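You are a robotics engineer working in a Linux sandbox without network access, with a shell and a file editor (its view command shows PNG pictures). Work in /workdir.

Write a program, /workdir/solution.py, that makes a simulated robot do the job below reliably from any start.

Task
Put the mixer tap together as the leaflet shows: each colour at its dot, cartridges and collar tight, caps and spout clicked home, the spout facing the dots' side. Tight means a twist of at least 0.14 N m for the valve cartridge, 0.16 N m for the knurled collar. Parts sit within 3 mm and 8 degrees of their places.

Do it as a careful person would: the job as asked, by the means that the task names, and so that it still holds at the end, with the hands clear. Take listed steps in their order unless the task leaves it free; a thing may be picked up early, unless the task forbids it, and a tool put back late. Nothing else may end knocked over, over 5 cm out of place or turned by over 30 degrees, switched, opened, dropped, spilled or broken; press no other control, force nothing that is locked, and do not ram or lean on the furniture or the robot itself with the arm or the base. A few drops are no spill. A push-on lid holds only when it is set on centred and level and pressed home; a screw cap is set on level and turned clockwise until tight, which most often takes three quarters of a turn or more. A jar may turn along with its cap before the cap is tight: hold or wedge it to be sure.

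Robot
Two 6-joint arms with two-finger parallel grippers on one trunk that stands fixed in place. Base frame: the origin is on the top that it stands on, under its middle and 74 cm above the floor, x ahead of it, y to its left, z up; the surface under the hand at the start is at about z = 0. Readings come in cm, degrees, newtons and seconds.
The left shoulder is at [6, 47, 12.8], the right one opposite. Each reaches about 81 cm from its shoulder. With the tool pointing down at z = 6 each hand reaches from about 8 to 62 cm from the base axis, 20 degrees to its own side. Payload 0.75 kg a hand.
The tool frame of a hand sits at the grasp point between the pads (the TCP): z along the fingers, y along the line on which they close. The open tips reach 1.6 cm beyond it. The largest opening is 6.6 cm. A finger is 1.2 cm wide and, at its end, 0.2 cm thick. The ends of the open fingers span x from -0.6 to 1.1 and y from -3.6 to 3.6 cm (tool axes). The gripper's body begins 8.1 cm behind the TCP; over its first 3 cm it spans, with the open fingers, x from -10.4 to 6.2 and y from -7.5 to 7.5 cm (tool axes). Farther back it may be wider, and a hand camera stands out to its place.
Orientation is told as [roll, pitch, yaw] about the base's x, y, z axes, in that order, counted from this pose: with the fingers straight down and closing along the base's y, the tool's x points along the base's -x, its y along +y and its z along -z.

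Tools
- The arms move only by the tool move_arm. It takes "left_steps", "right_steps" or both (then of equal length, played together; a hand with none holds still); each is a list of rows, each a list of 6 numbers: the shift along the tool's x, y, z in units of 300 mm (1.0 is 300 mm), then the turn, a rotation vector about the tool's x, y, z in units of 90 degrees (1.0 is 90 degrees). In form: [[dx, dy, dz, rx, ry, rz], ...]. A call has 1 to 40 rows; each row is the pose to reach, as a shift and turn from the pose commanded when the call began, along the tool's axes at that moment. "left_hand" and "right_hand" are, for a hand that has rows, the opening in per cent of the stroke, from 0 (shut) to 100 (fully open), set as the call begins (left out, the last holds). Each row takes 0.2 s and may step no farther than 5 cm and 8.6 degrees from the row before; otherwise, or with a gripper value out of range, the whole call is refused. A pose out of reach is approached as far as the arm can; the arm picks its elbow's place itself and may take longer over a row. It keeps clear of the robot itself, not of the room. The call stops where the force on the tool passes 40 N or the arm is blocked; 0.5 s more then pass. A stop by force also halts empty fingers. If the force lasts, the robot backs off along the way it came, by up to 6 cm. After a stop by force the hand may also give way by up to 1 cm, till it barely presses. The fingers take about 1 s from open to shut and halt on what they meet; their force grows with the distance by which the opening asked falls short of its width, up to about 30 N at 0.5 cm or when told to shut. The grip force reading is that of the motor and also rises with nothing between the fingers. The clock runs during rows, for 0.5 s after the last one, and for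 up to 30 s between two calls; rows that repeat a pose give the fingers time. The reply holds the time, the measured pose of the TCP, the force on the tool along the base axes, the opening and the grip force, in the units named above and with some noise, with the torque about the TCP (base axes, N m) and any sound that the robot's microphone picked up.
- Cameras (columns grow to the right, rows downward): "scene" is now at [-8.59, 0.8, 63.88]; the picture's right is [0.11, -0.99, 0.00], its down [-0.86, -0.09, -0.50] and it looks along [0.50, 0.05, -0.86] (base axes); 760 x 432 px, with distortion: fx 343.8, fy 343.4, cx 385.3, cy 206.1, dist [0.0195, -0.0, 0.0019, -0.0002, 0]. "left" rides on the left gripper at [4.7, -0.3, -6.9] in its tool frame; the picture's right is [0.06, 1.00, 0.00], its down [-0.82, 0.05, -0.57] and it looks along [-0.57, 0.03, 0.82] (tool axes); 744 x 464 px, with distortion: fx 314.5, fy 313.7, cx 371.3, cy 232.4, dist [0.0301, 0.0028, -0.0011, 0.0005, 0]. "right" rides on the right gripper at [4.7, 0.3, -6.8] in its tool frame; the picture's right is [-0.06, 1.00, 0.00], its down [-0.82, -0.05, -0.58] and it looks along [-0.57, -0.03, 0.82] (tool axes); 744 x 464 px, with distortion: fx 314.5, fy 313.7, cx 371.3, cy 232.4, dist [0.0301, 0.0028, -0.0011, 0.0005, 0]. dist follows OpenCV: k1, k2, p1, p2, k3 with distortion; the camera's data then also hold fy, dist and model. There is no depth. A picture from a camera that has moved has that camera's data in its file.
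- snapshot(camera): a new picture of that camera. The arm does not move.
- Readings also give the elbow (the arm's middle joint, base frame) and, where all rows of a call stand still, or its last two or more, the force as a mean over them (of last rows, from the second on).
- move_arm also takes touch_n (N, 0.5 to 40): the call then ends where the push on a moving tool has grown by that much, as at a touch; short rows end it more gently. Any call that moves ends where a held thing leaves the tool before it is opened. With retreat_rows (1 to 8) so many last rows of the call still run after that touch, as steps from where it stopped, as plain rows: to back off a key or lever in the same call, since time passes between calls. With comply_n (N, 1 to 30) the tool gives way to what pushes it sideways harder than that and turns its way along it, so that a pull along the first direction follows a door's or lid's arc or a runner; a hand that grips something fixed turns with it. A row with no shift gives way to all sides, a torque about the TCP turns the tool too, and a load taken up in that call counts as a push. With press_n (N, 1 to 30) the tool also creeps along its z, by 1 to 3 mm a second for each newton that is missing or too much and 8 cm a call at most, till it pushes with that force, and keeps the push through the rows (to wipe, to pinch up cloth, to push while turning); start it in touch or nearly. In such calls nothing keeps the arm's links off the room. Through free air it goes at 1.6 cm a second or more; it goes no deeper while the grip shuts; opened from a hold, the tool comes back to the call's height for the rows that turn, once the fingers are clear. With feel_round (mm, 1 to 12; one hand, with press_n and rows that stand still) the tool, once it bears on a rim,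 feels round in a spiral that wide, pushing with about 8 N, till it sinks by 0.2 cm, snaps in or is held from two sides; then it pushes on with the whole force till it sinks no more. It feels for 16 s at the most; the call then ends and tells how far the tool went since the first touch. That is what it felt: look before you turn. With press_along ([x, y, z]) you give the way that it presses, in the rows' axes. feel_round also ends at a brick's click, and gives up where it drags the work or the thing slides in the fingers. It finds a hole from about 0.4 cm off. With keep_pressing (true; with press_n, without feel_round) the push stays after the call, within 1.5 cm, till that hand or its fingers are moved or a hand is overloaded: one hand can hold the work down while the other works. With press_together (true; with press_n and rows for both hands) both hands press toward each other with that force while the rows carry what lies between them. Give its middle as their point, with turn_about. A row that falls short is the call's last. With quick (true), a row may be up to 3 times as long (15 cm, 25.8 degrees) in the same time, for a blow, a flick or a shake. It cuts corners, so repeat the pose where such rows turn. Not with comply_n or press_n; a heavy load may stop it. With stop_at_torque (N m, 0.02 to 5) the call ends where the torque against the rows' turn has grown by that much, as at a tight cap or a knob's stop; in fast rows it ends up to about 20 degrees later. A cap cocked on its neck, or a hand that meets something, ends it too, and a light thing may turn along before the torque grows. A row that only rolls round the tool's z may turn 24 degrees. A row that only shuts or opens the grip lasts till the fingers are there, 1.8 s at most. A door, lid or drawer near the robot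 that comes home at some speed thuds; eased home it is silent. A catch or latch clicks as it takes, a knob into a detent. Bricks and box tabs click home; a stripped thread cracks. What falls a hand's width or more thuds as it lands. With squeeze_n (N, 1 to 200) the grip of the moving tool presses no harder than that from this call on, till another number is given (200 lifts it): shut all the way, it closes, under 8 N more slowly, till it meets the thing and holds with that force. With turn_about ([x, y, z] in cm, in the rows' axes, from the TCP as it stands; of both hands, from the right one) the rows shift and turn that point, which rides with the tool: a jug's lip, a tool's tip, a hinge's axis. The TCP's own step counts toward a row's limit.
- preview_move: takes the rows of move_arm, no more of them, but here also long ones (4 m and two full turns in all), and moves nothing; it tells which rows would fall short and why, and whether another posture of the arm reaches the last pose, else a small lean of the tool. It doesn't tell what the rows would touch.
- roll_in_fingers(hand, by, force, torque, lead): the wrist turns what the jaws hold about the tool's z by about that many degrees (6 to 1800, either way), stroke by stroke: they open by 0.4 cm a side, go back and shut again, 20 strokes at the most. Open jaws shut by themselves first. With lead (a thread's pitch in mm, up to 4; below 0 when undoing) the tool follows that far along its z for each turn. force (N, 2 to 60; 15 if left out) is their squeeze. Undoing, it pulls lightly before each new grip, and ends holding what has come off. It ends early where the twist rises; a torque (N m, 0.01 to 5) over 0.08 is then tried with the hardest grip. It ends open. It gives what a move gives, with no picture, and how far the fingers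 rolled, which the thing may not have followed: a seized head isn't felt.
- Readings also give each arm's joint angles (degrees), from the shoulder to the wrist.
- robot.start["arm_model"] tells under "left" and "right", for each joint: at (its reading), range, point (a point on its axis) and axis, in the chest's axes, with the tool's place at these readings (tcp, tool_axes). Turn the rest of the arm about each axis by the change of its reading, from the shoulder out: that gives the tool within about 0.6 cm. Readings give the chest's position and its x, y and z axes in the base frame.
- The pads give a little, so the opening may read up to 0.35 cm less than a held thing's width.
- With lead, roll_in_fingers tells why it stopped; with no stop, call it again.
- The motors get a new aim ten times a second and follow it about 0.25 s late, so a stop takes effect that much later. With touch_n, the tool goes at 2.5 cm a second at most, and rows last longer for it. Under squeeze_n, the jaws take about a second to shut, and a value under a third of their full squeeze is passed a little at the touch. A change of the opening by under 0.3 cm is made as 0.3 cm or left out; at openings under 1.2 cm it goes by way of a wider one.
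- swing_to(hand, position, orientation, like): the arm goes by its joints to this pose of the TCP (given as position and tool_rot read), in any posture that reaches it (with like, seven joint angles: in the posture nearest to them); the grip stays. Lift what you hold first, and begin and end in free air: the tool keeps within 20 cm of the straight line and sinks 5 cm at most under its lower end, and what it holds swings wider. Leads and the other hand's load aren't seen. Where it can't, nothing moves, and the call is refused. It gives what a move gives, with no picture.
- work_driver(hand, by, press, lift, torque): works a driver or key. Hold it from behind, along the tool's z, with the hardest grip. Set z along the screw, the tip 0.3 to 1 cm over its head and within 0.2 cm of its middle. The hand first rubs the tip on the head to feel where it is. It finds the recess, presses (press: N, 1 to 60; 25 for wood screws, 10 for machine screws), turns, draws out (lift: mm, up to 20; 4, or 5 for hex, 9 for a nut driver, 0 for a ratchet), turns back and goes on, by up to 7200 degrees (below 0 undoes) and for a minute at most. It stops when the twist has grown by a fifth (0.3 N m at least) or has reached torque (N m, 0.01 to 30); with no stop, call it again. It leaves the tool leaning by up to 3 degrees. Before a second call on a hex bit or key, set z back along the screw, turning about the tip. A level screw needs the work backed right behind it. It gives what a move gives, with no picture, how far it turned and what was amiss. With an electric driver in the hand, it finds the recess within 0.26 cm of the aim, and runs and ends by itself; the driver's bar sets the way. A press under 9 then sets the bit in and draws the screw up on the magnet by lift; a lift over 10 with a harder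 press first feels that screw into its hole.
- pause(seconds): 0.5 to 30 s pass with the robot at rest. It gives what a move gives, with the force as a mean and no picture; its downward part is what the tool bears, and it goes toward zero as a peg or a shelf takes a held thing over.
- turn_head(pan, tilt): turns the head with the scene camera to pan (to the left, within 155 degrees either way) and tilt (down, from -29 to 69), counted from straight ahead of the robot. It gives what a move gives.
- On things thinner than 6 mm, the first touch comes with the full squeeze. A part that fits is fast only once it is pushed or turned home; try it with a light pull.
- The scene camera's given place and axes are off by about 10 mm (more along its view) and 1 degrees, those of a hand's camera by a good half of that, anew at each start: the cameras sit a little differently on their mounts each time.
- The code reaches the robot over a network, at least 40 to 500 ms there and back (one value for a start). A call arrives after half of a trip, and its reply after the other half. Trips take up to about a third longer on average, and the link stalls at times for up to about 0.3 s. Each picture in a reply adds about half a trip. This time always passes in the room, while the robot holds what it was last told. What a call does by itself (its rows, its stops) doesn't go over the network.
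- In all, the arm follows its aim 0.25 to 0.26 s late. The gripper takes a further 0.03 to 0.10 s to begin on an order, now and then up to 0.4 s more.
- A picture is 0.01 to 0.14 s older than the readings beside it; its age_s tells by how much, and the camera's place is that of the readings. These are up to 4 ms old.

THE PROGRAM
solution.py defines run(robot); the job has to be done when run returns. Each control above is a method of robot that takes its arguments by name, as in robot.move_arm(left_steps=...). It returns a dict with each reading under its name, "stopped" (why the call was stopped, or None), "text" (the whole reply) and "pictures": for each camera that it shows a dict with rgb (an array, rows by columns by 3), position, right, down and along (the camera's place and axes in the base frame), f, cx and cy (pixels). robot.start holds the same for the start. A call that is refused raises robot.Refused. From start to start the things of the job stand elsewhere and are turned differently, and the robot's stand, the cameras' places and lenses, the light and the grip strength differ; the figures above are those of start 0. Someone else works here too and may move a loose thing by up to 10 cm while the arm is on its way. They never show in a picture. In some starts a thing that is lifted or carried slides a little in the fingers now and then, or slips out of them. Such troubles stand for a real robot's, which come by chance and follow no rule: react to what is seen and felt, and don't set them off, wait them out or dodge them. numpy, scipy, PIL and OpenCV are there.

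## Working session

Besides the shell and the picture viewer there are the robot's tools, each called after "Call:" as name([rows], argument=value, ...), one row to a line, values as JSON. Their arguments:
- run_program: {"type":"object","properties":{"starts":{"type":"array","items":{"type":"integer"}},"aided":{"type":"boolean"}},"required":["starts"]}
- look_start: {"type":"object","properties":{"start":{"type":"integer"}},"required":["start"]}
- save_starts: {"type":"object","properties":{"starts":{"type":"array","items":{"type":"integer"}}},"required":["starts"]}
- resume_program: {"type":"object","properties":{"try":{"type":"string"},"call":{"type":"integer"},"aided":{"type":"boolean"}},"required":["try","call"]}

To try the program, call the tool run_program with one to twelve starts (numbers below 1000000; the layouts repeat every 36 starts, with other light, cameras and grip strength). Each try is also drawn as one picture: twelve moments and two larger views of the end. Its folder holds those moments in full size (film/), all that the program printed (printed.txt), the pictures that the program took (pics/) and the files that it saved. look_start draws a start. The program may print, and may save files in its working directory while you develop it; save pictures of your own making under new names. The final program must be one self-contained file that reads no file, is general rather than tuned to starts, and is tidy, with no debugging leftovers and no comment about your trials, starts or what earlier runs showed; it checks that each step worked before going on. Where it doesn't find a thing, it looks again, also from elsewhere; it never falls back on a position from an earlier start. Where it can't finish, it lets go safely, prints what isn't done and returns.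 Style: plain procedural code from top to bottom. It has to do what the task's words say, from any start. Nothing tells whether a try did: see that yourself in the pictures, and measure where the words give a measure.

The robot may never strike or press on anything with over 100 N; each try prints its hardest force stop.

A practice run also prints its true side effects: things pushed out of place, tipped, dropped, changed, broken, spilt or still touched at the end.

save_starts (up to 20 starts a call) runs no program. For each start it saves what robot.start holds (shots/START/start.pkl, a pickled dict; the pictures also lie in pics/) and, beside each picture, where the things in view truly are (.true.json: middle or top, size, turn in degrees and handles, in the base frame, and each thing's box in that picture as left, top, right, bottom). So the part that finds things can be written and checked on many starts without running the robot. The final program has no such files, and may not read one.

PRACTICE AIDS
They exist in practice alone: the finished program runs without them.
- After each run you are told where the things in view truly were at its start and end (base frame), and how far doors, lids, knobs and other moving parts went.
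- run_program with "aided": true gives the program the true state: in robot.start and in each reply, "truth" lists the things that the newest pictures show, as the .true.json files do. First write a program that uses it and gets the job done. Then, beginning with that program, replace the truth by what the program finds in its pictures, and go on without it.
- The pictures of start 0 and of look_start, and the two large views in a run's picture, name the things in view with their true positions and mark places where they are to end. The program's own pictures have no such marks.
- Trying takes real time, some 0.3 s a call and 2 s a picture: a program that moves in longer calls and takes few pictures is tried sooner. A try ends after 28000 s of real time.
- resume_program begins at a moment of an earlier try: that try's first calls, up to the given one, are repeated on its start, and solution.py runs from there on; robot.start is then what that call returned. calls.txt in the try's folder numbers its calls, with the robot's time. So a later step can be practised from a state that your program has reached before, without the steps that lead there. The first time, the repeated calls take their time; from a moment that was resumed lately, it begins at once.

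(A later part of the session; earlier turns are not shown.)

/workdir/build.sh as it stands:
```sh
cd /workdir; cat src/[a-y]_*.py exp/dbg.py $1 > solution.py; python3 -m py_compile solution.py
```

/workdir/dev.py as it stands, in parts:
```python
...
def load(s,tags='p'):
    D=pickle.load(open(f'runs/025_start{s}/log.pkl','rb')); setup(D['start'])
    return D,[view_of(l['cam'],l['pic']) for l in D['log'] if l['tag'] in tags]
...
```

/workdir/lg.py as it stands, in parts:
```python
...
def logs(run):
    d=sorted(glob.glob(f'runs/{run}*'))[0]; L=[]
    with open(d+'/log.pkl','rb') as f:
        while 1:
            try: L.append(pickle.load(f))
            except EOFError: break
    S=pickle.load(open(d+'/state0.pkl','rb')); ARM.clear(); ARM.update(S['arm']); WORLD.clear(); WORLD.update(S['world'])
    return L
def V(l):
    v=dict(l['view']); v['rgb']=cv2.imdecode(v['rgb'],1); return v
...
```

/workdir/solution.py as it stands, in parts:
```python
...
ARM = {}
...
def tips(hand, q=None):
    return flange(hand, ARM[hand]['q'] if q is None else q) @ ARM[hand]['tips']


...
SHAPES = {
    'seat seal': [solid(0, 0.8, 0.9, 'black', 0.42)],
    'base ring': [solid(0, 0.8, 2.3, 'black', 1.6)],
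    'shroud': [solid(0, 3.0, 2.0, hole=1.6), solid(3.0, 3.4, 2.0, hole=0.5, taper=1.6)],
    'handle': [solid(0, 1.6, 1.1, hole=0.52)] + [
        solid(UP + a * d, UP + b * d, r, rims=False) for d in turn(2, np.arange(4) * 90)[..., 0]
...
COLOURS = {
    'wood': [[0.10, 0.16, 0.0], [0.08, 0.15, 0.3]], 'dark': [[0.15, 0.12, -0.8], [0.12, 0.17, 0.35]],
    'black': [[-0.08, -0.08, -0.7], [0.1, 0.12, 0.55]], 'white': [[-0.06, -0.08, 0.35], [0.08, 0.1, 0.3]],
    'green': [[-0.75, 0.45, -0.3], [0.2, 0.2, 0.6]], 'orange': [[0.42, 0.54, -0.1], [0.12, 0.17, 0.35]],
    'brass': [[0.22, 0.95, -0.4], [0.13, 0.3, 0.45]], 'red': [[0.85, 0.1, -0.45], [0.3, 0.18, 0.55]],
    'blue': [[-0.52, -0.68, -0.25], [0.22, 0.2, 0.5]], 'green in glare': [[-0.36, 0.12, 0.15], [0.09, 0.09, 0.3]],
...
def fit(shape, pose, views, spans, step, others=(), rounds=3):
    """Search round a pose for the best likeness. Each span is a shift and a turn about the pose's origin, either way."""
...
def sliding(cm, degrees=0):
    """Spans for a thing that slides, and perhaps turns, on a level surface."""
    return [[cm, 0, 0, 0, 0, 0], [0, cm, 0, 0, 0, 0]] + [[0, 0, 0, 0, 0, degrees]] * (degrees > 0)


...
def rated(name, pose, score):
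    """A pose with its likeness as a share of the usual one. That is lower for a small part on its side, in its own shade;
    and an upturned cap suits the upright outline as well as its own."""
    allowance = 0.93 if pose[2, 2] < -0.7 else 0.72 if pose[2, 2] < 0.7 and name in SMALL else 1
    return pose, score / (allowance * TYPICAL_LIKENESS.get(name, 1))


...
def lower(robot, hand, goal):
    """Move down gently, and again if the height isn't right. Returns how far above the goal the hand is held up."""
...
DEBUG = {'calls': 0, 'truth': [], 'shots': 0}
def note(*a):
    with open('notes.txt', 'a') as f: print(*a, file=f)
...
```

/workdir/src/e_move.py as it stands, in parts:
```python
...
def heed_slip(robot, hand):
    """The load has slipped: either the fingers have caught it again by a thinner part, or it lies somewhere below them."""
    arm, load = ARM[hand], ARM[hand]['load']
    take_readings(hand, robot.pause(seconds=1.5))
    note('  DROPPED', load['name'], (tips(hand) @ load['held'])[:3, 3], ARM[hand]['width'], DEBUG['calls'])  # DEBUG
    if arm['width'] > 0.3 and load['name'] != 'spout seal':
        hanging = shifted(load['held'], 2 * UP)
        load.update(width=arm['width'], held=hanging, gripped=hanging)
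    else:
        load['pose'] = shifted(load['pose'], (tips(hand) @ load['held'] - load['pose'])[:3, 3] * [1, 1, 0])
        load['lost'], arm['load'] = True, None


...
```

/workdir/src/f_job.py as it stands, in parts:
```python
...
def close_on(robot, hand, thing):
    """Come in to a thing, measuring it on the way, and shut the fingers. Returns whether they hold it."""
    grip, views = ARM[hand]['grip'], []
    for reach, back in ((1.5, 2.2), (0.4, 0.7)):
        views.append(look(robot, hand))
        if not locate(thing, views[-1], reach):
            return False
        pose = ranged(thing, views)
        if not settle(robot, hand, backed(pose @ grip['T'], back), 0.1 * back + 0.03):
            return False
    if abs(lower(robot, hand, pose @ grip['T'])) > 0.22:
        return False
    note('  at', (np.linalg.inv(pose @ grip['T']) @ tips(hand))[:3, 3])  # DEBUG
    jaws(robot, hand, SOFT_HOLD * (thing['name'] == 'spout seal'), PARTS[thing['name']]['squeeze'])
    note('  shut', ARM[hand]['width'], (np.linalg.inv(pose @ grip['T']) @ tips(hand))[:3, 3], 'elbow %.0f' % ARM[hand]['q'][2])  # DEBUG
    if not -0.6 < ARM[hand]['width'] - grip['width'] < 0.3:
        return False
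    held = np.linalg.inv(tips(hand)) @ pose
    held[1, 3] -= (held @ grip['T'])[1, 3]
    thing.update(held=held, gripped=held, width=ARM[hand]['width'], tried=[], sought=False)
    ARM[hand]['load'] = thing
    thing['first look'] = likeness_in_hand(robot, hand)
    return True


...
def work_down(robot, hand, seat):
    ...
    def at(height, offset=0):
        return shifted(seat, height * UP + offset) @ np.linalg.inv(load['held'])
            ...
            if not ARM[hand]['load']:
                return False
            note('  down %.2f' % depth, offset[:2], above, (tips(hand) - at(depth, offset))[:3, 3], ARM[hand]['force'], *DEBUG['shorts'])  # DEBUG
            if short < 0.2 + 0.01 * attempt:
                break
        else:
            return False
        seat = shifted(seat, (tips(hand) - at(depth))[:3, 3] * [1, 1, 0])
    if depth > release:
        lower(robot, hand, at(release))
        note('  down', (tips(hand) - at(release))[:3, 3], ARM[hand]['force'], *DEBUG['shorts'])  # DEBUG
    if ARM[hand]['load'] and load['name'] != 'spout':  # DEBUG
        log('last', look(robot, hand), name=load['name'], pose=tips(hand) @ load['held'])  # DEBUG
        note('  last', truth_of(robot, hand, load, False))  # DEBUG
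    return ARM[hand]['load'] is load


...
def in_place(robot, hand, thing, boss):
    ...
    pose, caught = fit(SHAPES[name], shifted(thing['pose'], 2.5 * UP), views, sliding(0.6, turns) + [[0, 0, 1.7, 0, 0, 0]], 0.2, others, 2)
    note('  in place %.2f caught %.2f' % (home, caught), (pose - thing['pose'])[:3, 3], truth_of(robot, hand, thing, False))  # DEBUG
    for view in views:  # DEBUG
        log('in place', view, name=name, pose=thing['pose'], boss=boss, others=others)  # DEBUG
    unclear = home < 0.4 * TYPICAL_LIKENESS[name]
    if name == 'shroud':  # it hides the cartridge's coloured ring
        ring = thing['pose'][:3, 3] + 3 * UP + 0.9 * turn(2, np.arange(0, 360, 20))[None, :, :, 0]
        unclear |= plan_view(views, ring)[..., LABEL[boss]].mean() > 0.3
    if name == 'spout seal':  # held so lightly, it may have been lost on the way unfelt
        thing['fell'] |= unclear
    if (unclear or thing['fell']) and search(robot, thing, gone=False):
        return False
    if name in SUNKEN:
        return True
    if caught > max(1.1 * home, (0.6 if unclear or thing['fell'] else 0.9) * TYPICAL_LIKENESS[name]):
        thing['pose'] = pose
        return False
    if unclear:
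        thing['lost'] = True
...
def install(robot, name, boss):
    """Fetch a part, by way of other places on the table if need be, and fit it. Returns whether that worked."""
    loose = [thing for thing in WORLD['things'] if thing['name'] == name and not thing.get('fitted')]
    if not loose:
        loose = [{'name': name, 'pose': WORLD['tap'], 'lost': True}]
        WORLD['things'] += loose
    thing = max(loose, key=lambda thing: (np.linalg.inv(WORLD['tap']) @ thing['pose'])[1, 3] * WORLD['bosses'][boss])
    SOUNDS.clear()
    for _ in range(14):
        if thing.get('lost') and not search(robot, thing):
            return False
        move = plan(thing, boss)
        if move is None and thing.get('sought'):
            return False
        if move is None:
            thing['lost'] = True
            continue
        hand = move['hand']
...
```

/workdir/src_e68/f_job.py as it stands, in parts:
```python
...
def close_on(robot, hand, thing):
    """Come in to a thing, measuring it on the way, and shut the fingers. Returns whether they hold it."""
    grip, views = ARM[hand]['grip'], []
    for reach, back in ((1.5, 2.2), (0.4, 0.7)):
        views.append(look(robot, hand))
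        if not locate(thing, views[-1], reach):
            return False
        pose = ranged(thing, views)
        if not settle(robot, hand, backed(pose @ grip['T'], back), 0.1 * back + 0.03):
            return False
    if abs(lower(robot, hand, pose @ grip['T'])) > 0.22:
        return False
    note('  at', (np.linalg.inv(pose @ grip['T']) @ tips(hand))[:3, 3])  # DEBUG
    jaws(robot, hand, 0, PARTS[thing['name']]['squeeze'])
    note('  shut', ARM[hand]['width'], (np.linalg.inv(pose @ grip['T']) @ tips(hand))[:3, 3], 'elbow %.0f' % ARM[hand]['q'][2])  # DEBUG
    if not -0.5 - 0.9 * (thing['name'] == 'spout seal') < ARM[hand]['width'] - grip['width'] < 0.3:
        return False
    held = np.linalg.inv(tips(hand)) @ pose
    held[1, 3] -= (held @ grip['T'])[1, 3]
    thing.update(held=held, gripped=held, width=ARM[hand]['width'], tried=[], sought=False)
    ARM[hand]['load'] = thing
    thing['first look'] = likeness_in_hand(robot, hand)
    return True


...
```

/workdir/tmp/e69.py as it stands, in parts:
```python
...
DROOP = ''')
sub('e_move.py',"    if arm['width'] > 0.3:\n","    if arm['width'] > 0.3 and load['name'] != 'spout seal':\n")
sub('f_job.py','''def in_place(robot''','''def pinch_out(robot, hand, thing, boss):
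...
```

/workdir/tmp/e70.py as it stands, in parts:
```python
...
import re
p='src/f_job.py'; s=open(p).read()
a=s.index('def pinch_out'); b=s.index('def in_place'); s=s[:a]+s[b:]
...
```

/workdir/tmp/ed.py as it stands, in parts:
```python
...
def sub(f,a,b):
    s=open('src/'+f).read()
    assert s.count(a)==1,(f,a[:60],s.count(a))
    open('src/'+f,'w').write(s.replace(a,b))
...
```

```bash
cd /workdir; for s in 167 168; do awk '/== step 12/{p=1} p' runs/070_start$s/notes.txt | grep -v "route\|locate\|press" | cut -c1-130; done; python3 lg.py 070_start167 "n in ('spout seal',) and t in ('held','last','placed','in place')" 6; cp tmp/m.png tmp/m1.png;  python3 lg.py 070_start168 "n in ('spout seal',) and t in ('held','last','placed','in place')" 6; python3 -c "
import cv2,numpy as np
cv2.imwrite('tmp/m.png',np.vstack([cv2.imread('tmp/m1.png'),cv2.imread('tmp/m.png')]))"
```

```text
== step 12 calls 102 cpu 62
strainer middle left [21.92 44.02] cost 2.0 head -15 pitch 10 w 2.5 
  FAILED [22.65 43.69  5.42] 
  found again [8.14 3.76 0.  ] up 1.0 1.13 6
strainer middle left [30.06 47.78] cost 0.0 head -30 pitch 0 w 2.5 
  at [ 0.19 -0.03 -0.03]
  shut 2.42 [ 0.16 -0.01 -0.05] elbow 139
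  square 0.05 0.70
  in hand [0. 0. 0.] 0.76 w 2.42 
  down 7.00 [0. 0.] [0.01 0.01 0.05] [ 0.02  0.04 -0.01] [-1.   3.5 -0.6] -0.01
  last 
  placed 
  tamp [-0.07  0.11  0.01] [-0.4 -0.4 -0.7] 0.0 0.01
  in place 0.20 caught 0.40 [0.   0.08 2.76] 
== step 13 calls 185 cpu 87
bush middle left [13.08 -2.24] cost 5.6 head -135 pitch -20 w 2.5 ('relay', array([49.2, 28. ,  0. ]))
  at [-0.09  0.03  0.03]
  shut 2.38 [0.01 0.02 0.02] elbow 89
  square -0.02 0.70
  in hand [0. 0. 0.] 1.05 w 2.38 
bush middle left [49.2 28. ] cost 0.3 head 60 pitch 0 w 2.5 
  at [-0.01  0.1   0.07]
  shut 2.38 [0.   0.11 0.07] elbow 86
  square -0.07 0.70
  in hand [0. 0. 0.] 1.06 w 2.38 
  down 6.87 [0. 0.] [-0.02  0.01 -0.09] [-0.05  0.05  0.02] [-1.7  2.4 -0.6] 0.02
  last 
  placed 
  tamp [0.   0.04 0.04] [ 0.3 -2.2 -0.3] 1.33 0.04
  in place 0.63 caught 0.35 [0.04 0.16 0.8 ] 
== step 14 calls 253 cpu 121
spout seal middle left [41.16 31.26] cost 0.0 head -30 pitch 0 w 2.5 
  at [ 0.2   0.01 -0.02]
  shut 2.06 [ 0.12  0.03 -0.03] elbow 108
  square 0.03 0.70
  in hand [0.9 0.  0. ] 0.40 w 2.06 
  down 7.10 [0. 0.] [ 0.06 -0.1   0.07] [-0.01 -0.06 -0.08] [ 1.1 -2.7 -0.3] -0.08
  last 
  placed 
  tamp [ 0.05 -0.01 -0.03] [ 2.2 -4.2  0.4] 1.93 -0.03
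  in place 0.20 caught 0.18 [-0.2   0.28  0.65] 
  found again [17.06 27.68 -6.68] up 1.0 1.26 33
spout seal middle left [41.2  31.22] cost 0.0 head -30 pitch 0 w 2.5 
  at [-0.04  0.02  0.07]
  shut 2.06 [-0.06  0.01  0.06] elbow 107
  square -0.06 0.70
  in hand [1. 0. 0.] 0.36 w 2.03 
  down 7.17 [0. 0.] [-0.02 -0.03 -0.03] [ 0.04 -0.1   0.1 ] [-0.4  0.4 -1.4] 0.2 0.1
  last 
  placed 
  tamp [-0.09  0.05  0.04] [-0.8  1.2 -1.7] 1.99 0.04
  in place 0.18 caught 0.16 [-0.08  0.44  1.06] 
  found again [17.08 27.67 -6.68] up 1.0 1.26 33
spout seal middle left [41.22 31.22] cost 0.0 head -30 pitch 0 w 2.5 
  at [ 0.06 -0.04  0.11]
  shut 2.03 [-0.02 -0.03  0.1 ] elbow 107
  square -0.10 0.70
  in hand [1. 0. 0.] 0.34 w 1.99 
  down 7.20 [0. 0.] [-0.01 -0.03 -0.06] [-0.06  0.1   0.  ] [-1.6  4.  -3.1] 0.0
  last 
  placed 
  tamp [-0.04 -0.04  0.  ] [ 0.9 -2.   1.7] 1.93 0.0
  in place 0.20 caught 0.19 [-0.2   0.24  0.72] 
  found again [17.22 27.62 -6.68] up 1.0 1.23 33
spout seal middle left [41.36 31.16] cost 0.0 head -30 pitch 0 w 2.5 
  at [ 0.23 -0.04  0.08]
  shut 2.13 [ 0.2  -0.01  0.06] elbow 107
  square -0.06 0.70
  in hand [0.8 0.  0.2] 0.24 w 2.1 
  down 7.10 [0. 0.] [ 0.04 -0.03 -0.02] [-0.07  0.03  0.06] [ 1.3 -1.2 -0.6] 0.06
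  last 
  placed 
  tamp [-0.05  0.11 -0.02] [-1.9  4.4 -1.3] 1.93 -0.02
  in place 0.19 caught 0.17 [0.04 0.52 0.84] 
  found again [17.26 27.62 -6.68] up 1.0 1.26 33
spout seal middle left [41.4  31.16] cost 0.0 head -30 pitch 0 w 2.5 
  at [-0.03  0.04  0.01]
  shut 2.06 [-0.02  0.01 -0.01] elbow 107
  square 0.01 0.70
  in hand [0.9 0.  0.3] 0.24 w 2.03 
  down 7.10 [0. 0.] [-0.05  0.1  -0.12] [ 0.02 -0.   -0.03] [ 1.  -1.5  0. ] -0.03
  last 
  placed 
  tamp [-0.02  0.06  0.12] [-1.5  5.1 -1.6] 1.93 0.12
  in place 0.19 caught 0.16 [0.   0.52 0.84] 
  found again [17.36 27.61 -6.68] up 1.0 1.28 33
spout seal middle left [41.5  31.16] cost 0.0 head -30 pitch 0 w 2.5 
  at [ 0.11 -0.04  0.05]
  shut 2.06 [ 0.1  -0.03  0.01] elbow 107
  square -0.01 0.70
  in hand [0.9 0.  0. ] 0.33 w 2.06 
  down 7.11 [0. 0.] [0.03 0.03 0.09] [-0.02 -0.02 -0.05] [ 0.7  0.5 -0.9] -0.14 0.13 -0.05
  last 
  placed 
  tamp [ 0.03  0.02 -0.06] [-0.2  0.1 -1.8] 1.85 -0.06
  in place 0.19 caught 0.17 [0.12 0.52 0.65] 
  found again [17.36 27.6  -6.68] up 1.0 1.26 33
spout seal middle left [41.5  31.14] cost 0.0 head -30 pitch 0 w 2.5 
  at [ 0.04  0.   -0.11]
  shut 1.99 [ 0.01 -0.   -0.13] elbow 106
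  square 0.13 0.70
  in hand [1.  0.  0.1] 0.36 w 1.99 
  down 7.10 [0. 0.] [ 0.01  0.05 -0.01] [ 0.06 -0.01 -0.04] [ 1.3 -4.   1.2] -0.04
  last 
  placed 
  tamp [ 0.01 -0.07 -0.  ] [ 3.2 -6.   2.2] 1.85 -0.0
  in place 0.21 caught 0.16 [0.04 0.52 0.91] 
  found again [17.44 27.62 -6.68] up 1.0 1.24 33
spout seal middle left [41.58 31.16] cost 0.0 head -30 pitch 0 w 2.5 
  at [ 0.1  -0.03  0.06]
  shut 2.03 [ 0.09 -0.02  0.05] elbow 107
  square -0.05 0.70
  in hand [1.  0.  0.2] 0.30 w 1.99 
  down 7.10 [0. 0.] [ 0.01 -0.04  0.04] [0.01 0.04 0.05] [-1.7  4.9 -1.1] 0.17 0.19 0.05
  last 
  placed 
  tamp [ 0.02  0.04 -0.09] [-1.   0.7 -1.1] 1.93 -0.09
  in place 0.20 caught 0.17 [0.12 0.52 0.65] 
  found again [17.55 27.59 -6.68] up 1.0 1.25 33
spout seal middle left [41.68 31.13] cost 0.0 head -30 pitch 0 w 2.5 
  at [0.04 0.02 0.04]
  shut 2.06 [0.01 0.02 0.02] elbow 106
  square -0.02 0.70
  in hand [1. 0. 0.] 0.35 w 2.03 
  down 7.12 [0. 0.] [-0.04  0.    0.12] [ 0.    0.09 -0.07] [-0.5  0.1 -1.2] -0.07
  last 
  placed 
  tamp [-0.08  0.08  0.11] [-1.3  2.9 -1. ] 1.99 0.11
  in place 0.20 caught 0.16 [-0.08  0.52  0.84] 
  found again [17.48 27.57 -6.68] up 1.0 1.24 33
spout seal middle left [41.62 31.12] cost 0.0 head -30 pitch 0 w 2.5 
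  at [-0.04 -0.07  0.12]
  shut 2.03 [-0.07 -0.08  0.1 ] elbow 106
  square -0.10 0.70
  in hand [1.  0.  0.1] 0.36 w 1.99 
  down 7.10 [0. 0.] [0.02 0.05 0.04] [-0.02  0.1  -0.09] [-2.   3.9 -2.7] 0.13 -0.09
  last 
  placed 
  tamp [ 0.03  0.   -0.03] [-1.   0.7 -0.6] 1.89 -0.03
  in place 0.20 caught 0.17 [0.2  0.52 0.65] 
  found again [17.52 27.5  -6.68] up 1.0 1.25 33
spout seal middle left [41.66 31.04] cost 0.0 head -30 pitch 0 w 2.5 
  at [-0.02 -0.01 -0.04]
  shut 2.03 [-0.09 -0.   -0.  ] elbow 106
  square 0.00 0.70
  in hand [0.9 0.  0.1] 0.35 w 1.99 
  down 7.10 [0. 0.] [0.02 0.01 0.01] [-0.04  0.13  0.08] [-1.1  1.7  0.8] 0.08
  last 
  placed 
  tamp [-0.02 -0.04  0.11] [-0.5  1.6 -1. ] 1.89 0.16 0.11
  in place 0.19 caught 0.17 [-0.08  0.52  0.84] 
  found again [17.75 27.31 -6.68] up 1.0 1.25 33
spout seal middle left [41.88 30.86] cost 0.0 head -30 pitch 0 w 2.5 
  at [ 0.2  -0.01 -0.08]
  shut 1.99 [ 0.16  0.01 -0.11] elbow 106
  square 0.11 0.70
  in hand [0.9 0.  0. ] 0.36 w 1.93 
  down 7.10 [0. 0.] [0.   0.01 0.06] [-0.04  0.09 -0.05] [-0.8  1.6 -0.7] -0.05
  last 
  placed 
  tamp [ 0.03 -0.04 -0.  ] [ 0.9  0.1 -0.5] 1.93 -0.0
  in place 0.20 caught 0.17 [0.12 0.52 0.65] 
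  found again [17.85 27.26 -6.68] up 1.0 1.24 33
spout seal middle left [41.98 30.8 ] cost 0.0 head -30 pitch 0 w 2.5 
  at [ 0.11 -0.06 -0.01]
  shut 1.99 [ 0.11 -0.07 -0.02] elbow 105
  square 0.02 0.70
  in hand [0.8 0.  0.1] 0.31 w 1.96 
  down 7.10 [0. 0.] [ 0.01 -0.06  0.03] [-0.04  0.12 -0.01] [-1.5  4.2 -1.2] -0.01
  last 
  placed 
  tamp [-0.02  0.01  0.04] [-1.   1.4 -0.8] 1.85 0.04
  in place 0.20 caught 0.16 [0.   0.52 1.06] 
  found again [17.76 27.08 -6.68] up 1.0 1.25 33
spout seal middle left [41.9  30.62] cost 0.0 head -30 pitch 0 w 2.5 
  at [0.01 0.05 0.05]
  shut 2.03 [0.01 0.06 0.03] elbow 105
  square -0.03 0.70
  in hand [1. 0. 0.] 0.35 w 1.99 
  down 7.13 [0. 0.] [ 0.02 -0.    0.09] [ 0.02  0.06 -0.11] [ 1.3 -1.   0. ] -0.11
  last 
  placed 
  tamp [-0.06  0.07 -0.02] [0.3 0.1 0. ] 1.85 -0.02
  in place 0.21 caught 0.18 [-0.2   0.28  0.65] 
  found again [17.94 27.09 -6.68] up 1.0 1.25 33
== step 99 calls 2350 cpu 900
== step 12 calls 85 cpu 64
strainer middle right [ 18.92 -12.01] cost 4.6 head 30 pitch 0 w 2.5 ('relay', array([22.8,  1.6,  0. ]))
  at [ 0.06 -0.12  0.04]
  shut 2.42 [ 0.06 -0.11  0.03] elbow 112
  square -0.03 0.70
  in hand [0. 0. 0.] 1.03 w 2.42 
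strainer middle left [22.8  1.6] cost 0.2 head -60 pitch 0 w 2.5 
  at [-0.07 -0.05  0.08]
  shut 2.38 [-0.05 -0.04  0.05] elbow 80
  square -0.05 0.70
  in hand [0. 0. 0.] 0.98 w 2.38 
  down 7.05 [0. 0.] [-0.03  0.01 -0.12] [ 0.01 -0.04  0.1 ] [ 0.4 -1.2  0.7] 0.1
  last 
  placed 
  tamp [-0.   -0.06 -0.11] [ 4.  -7.3  1.6] 0.0 -0.16 -0.11
  in place 0.33 caught 0.39 [0.08 0.2  2.54] 
== step 13 calls 145 cpu 70
bush middle right [ 20.54 -29.16] cost 4.5 head 45 pitch 0 w 2.5 ('relay', array([22.8,  1.6,  0. ]))
  at [-0.06  0.05  0.05]
  shut 2.38 [-0.07  0.01  0.04] elbow 142
  square -0.04 0.70
  in hand [0. 0. 0.] 0.97 w 2.38 
bush middle left [22.8  1.6] cost 0.2 head -60 pitch 0 w 2.5 
  at [0.01 0.02 0.02]
  shut 2.45 [0.01 0.02 0.  ] elbow 80
  square -0.00 0.70
  in hand [0. 0. 0.] 0.90 w 2.38 
  down 6.85 [0. 0.] [-0.02  0.04 -0.09] [-0.01 -0.05 -0.07] [-0.2  1.5 -1.6] -0.07
  down [-0.02  0.12  0.05] [-3.3  5.1 -1.5] 0.05
  last 
  placed 
  tamp [-0.06  0.06  0.02] [-3.1  4.3 -2. ] 1.33 0.02
  in place 0.75 caught 0.43 [-0.08  0.2   0.65] 
== step 14 calls 207 cpu 74
spout seal middle left [12.16  3.86] cost 5.1 head 15 pitch 20 w 2.5 ('relay', array([20.4, 32.8,  0. ]))
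  at [-0.04  0.03  0.05]
  shut 2.06 [-0.04  0.02  0.04] elbow 98
  square -0.04 0.70
  in hand [0. 0. 0.] 0.90 w 2.06 
spout seal middle left [20.4 32.8] cost 0.1 head -45 pitch 0 w 2.5 
  at [ 0.02 -0.02 -0.05]
  shut 1.99 [ 0.   -0.01 -0.06] elbow 147
  square 0.06 0.70
  in hand [0. 0. 0.] 0.95 w 1.99 
  down 7.10 [0. 0.] [ 0.02 -0.01 -0.18] [0.01 0.06 0.06] [1.6 0.  1. ] 0.06
  last 
  placed 
  tamp [-0.01  0.01  0.01] [ 2.6 -2.4  0.6] 1.96 0.01
  in place 0.49 caught 0.47 [0.   0.2  0.72] 
== step 15 calls 259 cpu 78
collar middle left [38.36 40.94] cost 0.1 head -15 pitch 0 w 4.4 
  at [-0.02 -0.04  0.02]
  shut 4.27 [-0.03 -0.05 -0.  ] elbow 121
  square 0.00 0.70
  in hand [0. 0. 0.] 0.63 w 4.2 
  down 6.85 [0. 0.] [ 0.   -0.05 -0.02] [ 0.05 -0.02 -0.08] [ 1.4 -1.2 -1.1] 0.19 -0.08
  down [-0.    0.01  0.03] [ 1.  -0.3 -1.7] 0.03
  last 
  placed 
  screwed 1170 w4.17 z-0.01 0.06 w4.17 z0.04 0.08 w4.20 z0.05 0.07 w4.20 z0.05 0.10 w4.20 z0.05 0.07 w4.20 z-0.00 0.04 w4.20 z-0.0
  placed 
== step 16 calls 391 cpu 80
spout middle right [ 45.24 -18.65] cost 1.2 head 90 pitch -28 w 1.8 
  at [ 0.1   0.04 -0.  ]
  shut 1.71 [ 0.1   0.01 -0.  ] elbow 90
  spigot [-0.01 -0.09  1.34] tilt [-1.04 -1.23] 0.48 collar [-0.04 -0.01  0.02] 0.44 w 1.71
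  down 7.25 [0. 0.] [-0.03  0.04  0.08] [ 0.03 -0.04  0.04] [ 0.1 -0.7 -5. ] 0.04
  down [ 0.03  0.05 -0.07] [3.6 6.9 2. ] -0.07
  placed 
swivel right -33 of -50 cost 6.0 head 50 pitch -25
  at [ 0.01  0.08 -0.02]
  shut 1.71 [ 0.01  0.11 -0.02] elbow 71
  turned -33.3 of -33.3 [-0.08  0.02  0.03] [-1.9 -5.7 -1. ]
  placed  askew -15.5
swivel left -15 of -15 cost 3.6 head -164 pitch 25
  at [ 0.05 -0.07 -0.04]
  shut 1.71 [ 0.1  -0.07 -0.05] elbow 55
  turned -15.8 of -16.0 [ 0.1  -0.04  0.02] [ 2.2 -7.2  3.4]
  placed  askew 0.1
swivel left 0 of 0 cost 0.6 head 0 pitch -20
  at [0.01 0.17 0.06]
  shut 1.71 [-0.02  0.13  0.05] elbow 65
  turned 0.0 of 0.0 [-0.    0.02  0.03] [ 1.8 -3.   0.6]
   ['heard: snap'] call 481
  placed  askew 0.3
```

View /workdir/tmp/m.png

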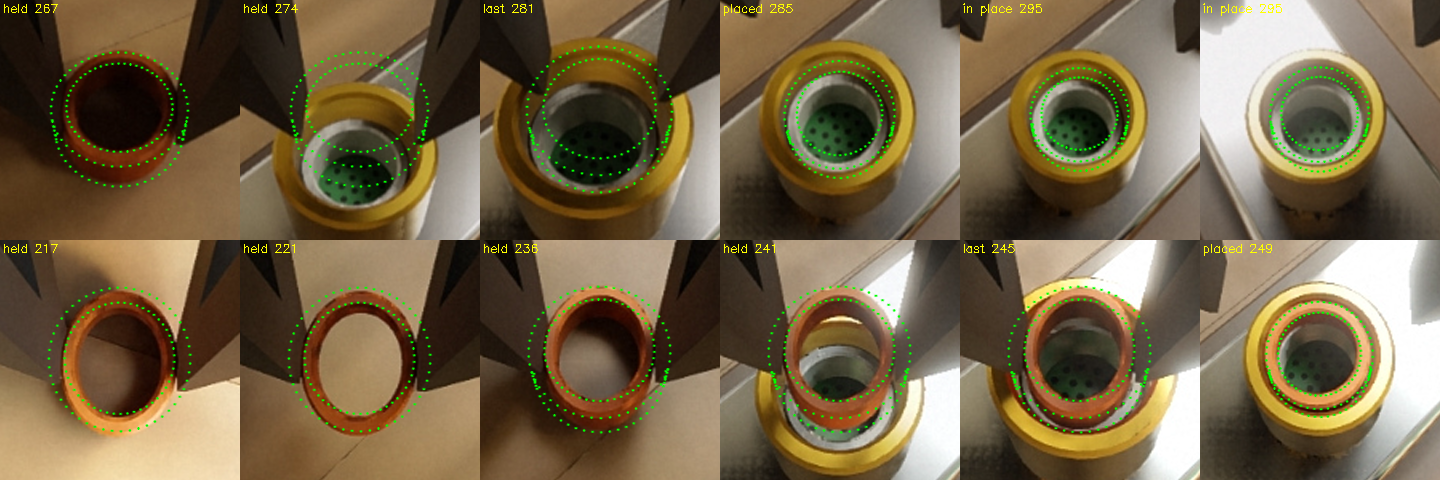

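```bash
cd /workdir; cat > tmp/e71.py <<'E'
from ed import *
import re
p='src/f_job.py'; s=open(p).read()
s=re.sub(r"SOFT_HOLD = .*\n","",s)
open(p,'w').write(s)
sub('f_job.py',"SOFT_HOLD * (thing['name'] == 'spout seal')","0")
sub('f_job.py',"    if not -0.6 < ARM","    if not -0.5 - 0.9 * (thing['name'] == 'spout seal') < ARM")
sub('f_job.py',"""    if name == 'spout seal':  # held so lightly, it may have been lost on the way unfelt
        thing['fell'] |= unclear
""","")
sub('e_move.py'," and load['name'] != 'spout seal':\n",":\n")
E
PYTHONPATH=tmp python3 tmp/e71.py; diff -r src_e68 src; cat final.sh; sh final.sh; wc solution.py; grep -n "DEBUG\|note(\|log(\|spy(" solution.py | grep -v "np.log" | head; python3 -m pyflakes solution.py 2>&1 | head; head -5 solution.py; awk 'length>135' solution.py | wc -l
```

```text
diff -r src_e68/c_shapes.py src/c_shapes.py
59c59
<     'blue': [[-0.52, -0.68, -0.25], [0.22, 0.2, 0.5]],
---
>     'blue': [[-0.52, -0.68, -0.25], [0.22, 0.2, 0.5]], 'green in glare': [[-0.36, 0.12, 0.15], [0.09, 0.09, 0.3]],
81c81
<     view['colours'] = (np.argmin(misfit, 0) + 1).astype(np.uint8) * view['clear']
---
>     view['colours'] = np.uint8([LABEL[name.split()[0]] for name in COLOURS])[np.argmin(misfit, 0)] * view['clear']
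diff -r src_e68/e_plan.py src/e_plan.py
242a243,248
> def swivelled(hand, angles):
>     """Turns about the middle boss, where that arm finds it."""
>     axis = WORLD['seats'].get((hand, 'middle'), WORLD['tap'])
>     return axis @ yawed(angles) @ np.linalg.inv(axis)
> 
> 
248,249c254,256
<             cost = np.maximum.accumulate(visit_cost(hand, spout['pose'] @ yawed(angles) @ grip['T'], grip['opening'], room))
<             cost += np.abs(angle - angles) / 10 + 3 * (angles != angle) + setbacks(spout, hand, spout['pose'] @ grip['T'][None])
---
>             frames = swivelled(hand, angles) @ spout['pose'] @ grip['T']
>             cost = np.maximum.accumulate(visit_cost(hand, frames, grip['opening'], room))
>             cost += np.abs(angle - angles) / 10 + 3 * (angles != angle) + setbacks(spout, hand, frames[:1])
diff -r src_e68/f_job.py src/f_job.py
467,473c467,471
<             ARM[hand]['load'], angle = None, askew() if last else move['angle']
<             axis = WORLD['seats'].get((hand, 'middle'), WORLD['tap'])
<             turns = axis @ yawed(np.linspace(0, angle, int(abs(angle) / 2.5) + 2)) @ np.linalg.inv(axis)
<             start = tips(hand)  # DEBUG
<             follow(robot, hand, joints_for(hand, turns @ tips(hand)))
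<             note('  turned %.1f' % angle, (tips(hand) - turns[-1] @ start)[:3, 3], ARM[hand]['force'])  # DEBUG
<             spout['pose'] = turns[-1] @ spout['pose']
---
>             ARM[hand]['load'], angle, start = None, askew() if last else move['angle'], tips(hand)
>             path = joints_for(hand, swivelled(hand, np.linspace(0, angle, int(abs(angle) / 2.5) + 2)) @ start)
>             follow(robot, hand, path[:1 + np.cumprod(in_range(path[1:], -1)).sum()])
>             note('  turned %.1f of %.1f' % (wrap(heading_of(tips(hand)) - heading_of(start)), angle), (tips(hand) - swivelled(hand, angle) @ start)[:3, 3], ARM[hand]['force'])  # DEBUG
>             spout['pose'] = swivelled(hand, heading_of(tips(hand)) - heading_of(start)) @ spout['pose']
cd /workdir; cat src/[a-y]_*.py | grep -v "# DEBUG$" > solution.py; python3 -m py_compile solution.py; grep -n "DEBUG\|note(\|log(\|spy(\|inject" solution.py | grep -v "np.log"; wc solution.py
355:# Mean and spread of log(red / green), log(green / blue) and log brightness, as compared with the table.
 1744 11685 90786 solution.py
 1744 11685 90786 solution.py
355:# Mean and spread of log(red / green), log(green / blue) and log brightness, as compared with the table.
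python3.13: No module named pyflakes
import re
from contextlib import suppress

import cv2
import numpy as np
5
```

```bash
cd /workdir; python3 - <<'E'
import glob,re
v=[]
for f in sorted(glob.glob('/workdir/runs/0[5-7]*/notes.txt')):
    cur=None
    for l in open(f):
        if not l.startswith((' ','==','STOP')): cur=' '.join(l.split()[:2])
        if l.startswith('  down [') and cur=='spout middle': v.append((float(re.findall(r'\[([^\]]*)\]',l)[0].split()[2]),f[14:-10]))
print(len(v),sorted(v)[-8:])
import ast,builtins
src=open('solution.py').read(); t=ast.parse(src)
g={n.name for n in t.body if isinstance(n,ast.FunctionDef)}|{x.id for n in t.body if not isinstance(n,ast.FunctionDef) for x in ast.walk(n) if isinstance(x,ast.Name) and isinstance(x.ctx,ast.Store)}|{(a.asname or a.name) for n in t.body if isinstance(n,(ast.Import,ast.ImportFrom)) for a in n.names}|set(dir(builtins))
used=set()
for n in t.body:
    loads={x.id for x in ast.walk(n) if isinstance(x,ast.Name) and isinstance(x.ctx,ast.Load)}; used|=loads
    if isinstance(n,ast.FunctionDef):
        st={x.id for x in ast.walk(n) if isinstance(x,ast.Name) and isinstance(x.ctx,ast.Store)}|{x.arg for x in ast.walk(n) if isinstance(x,ast.arg)}|{x.name for x in ast.walk(n) if isinstance(x,(ast.FunctionDef,ast.ExceptHandler))}
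        if loads-st-g: print('undefined',n.name,loads-st-g)
        if st-loads-{n.name,'_'}: print('unused',n.name,st-loads-{n.name,'_'})
print('unused globals',g-used-set(dir(builtins)))
E
sh build.sh; cat > t74.py <<'E'
from lg import *
import random
def rate(l,old):
    if old: keep=COLOURS.pop('green in glare')
    v=V(l); r=rated(l['name'],*fit(SHAPES[l['name']],l['pose'],[v],sliding(0.5),0.12))[1]
    if old: COLOURS['green in glare']=keep
    return r
L=logs('066_start168')
print([('%.2f %.2f'%(rate(l,1),rate(l,0))) for l in L if l.get('name')=='strainer' and l['tag'] in('locate','search') and l['calls']<1035])
D=[]
for d in sorted(glob.glob('runs/066_*')+glob.glob('runs/057_*')):
    if not os.path.exists(d+'/state0.pkl'): continue
    L=[l for l in logs(d[5:]) if l['tag']=='locate' and l['name'] in('bush','seat seal','base ring')]
    for l in L[::4]: D.append((rate(l,0)-rate(l,1),d,l['name']))
print(len(D),sorted(D)[:4])
E
time python3 t74.py
```

```text
41 [(0.26, '066_start174'), (0.27, '056_start124'), (0.27, '066_start164'), (0.27, '066_start167'), (0.28, '056_start120'), (0.33, '052_start29'), (0.33, '056_start121'), (1.86, '066_start173')]
unused globals {'run'}
['0.97 0.97', '0.94 0.94', '0.43 0.84', '0.48 0.80', '0.32 0.79', '0.93 0.93', '0.45 0.81', '0.34 0.77', '1.03 1.03', '0.46 0.85', '0.80 0.80']
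86 [(np.float64(0.0), 'runs/057_start125', 'base ring'), (np.float64(0.0), 'runs/057_start125', 'bush'), (np.float64(0.0), 'runs/057_start125', 'seat seal'), (np.float64(0.0), 'runs/057_start125', 'seat seal')]
real	0m27.754s
user	0m25.530s
sys	0m2.176s
```

```bash
cd /workdir; cat > tmp/e72.py <<'E'
from ed import *
sub('f_job.py',"""    if depth > release:
        lower(robot, hand, at(release))
        note('  down', (tips(hand) - at(release))[:3, 3], ARM[hand]['force'], *DEBUG['shorts'])  # DEBUG
""","""    if depth > release and lower(robot, hand, at(release)) > 1 and load['name'] == 'spout':  # let go so high, it would topple
        return False
    note('  down', (tips(hand) - at(release))[:3, 3], ARM[hand]['force'], *DEBUG['shorts'])  # DEBUG
""")
sub('f_job.py',"    for _ in range(14):\n","    for _ in range(6 if name == 'spout' else 14):\n")
E
PYTHONPATH=tmp python3 tmp/e72.py; sh final.sh; cp solution.py final_a.py
```

```text
355:# Mean and spread of log(red / green), log(green / blue) and log brightness, as compared with the table.
 1744 11708 90896 solution.py
```

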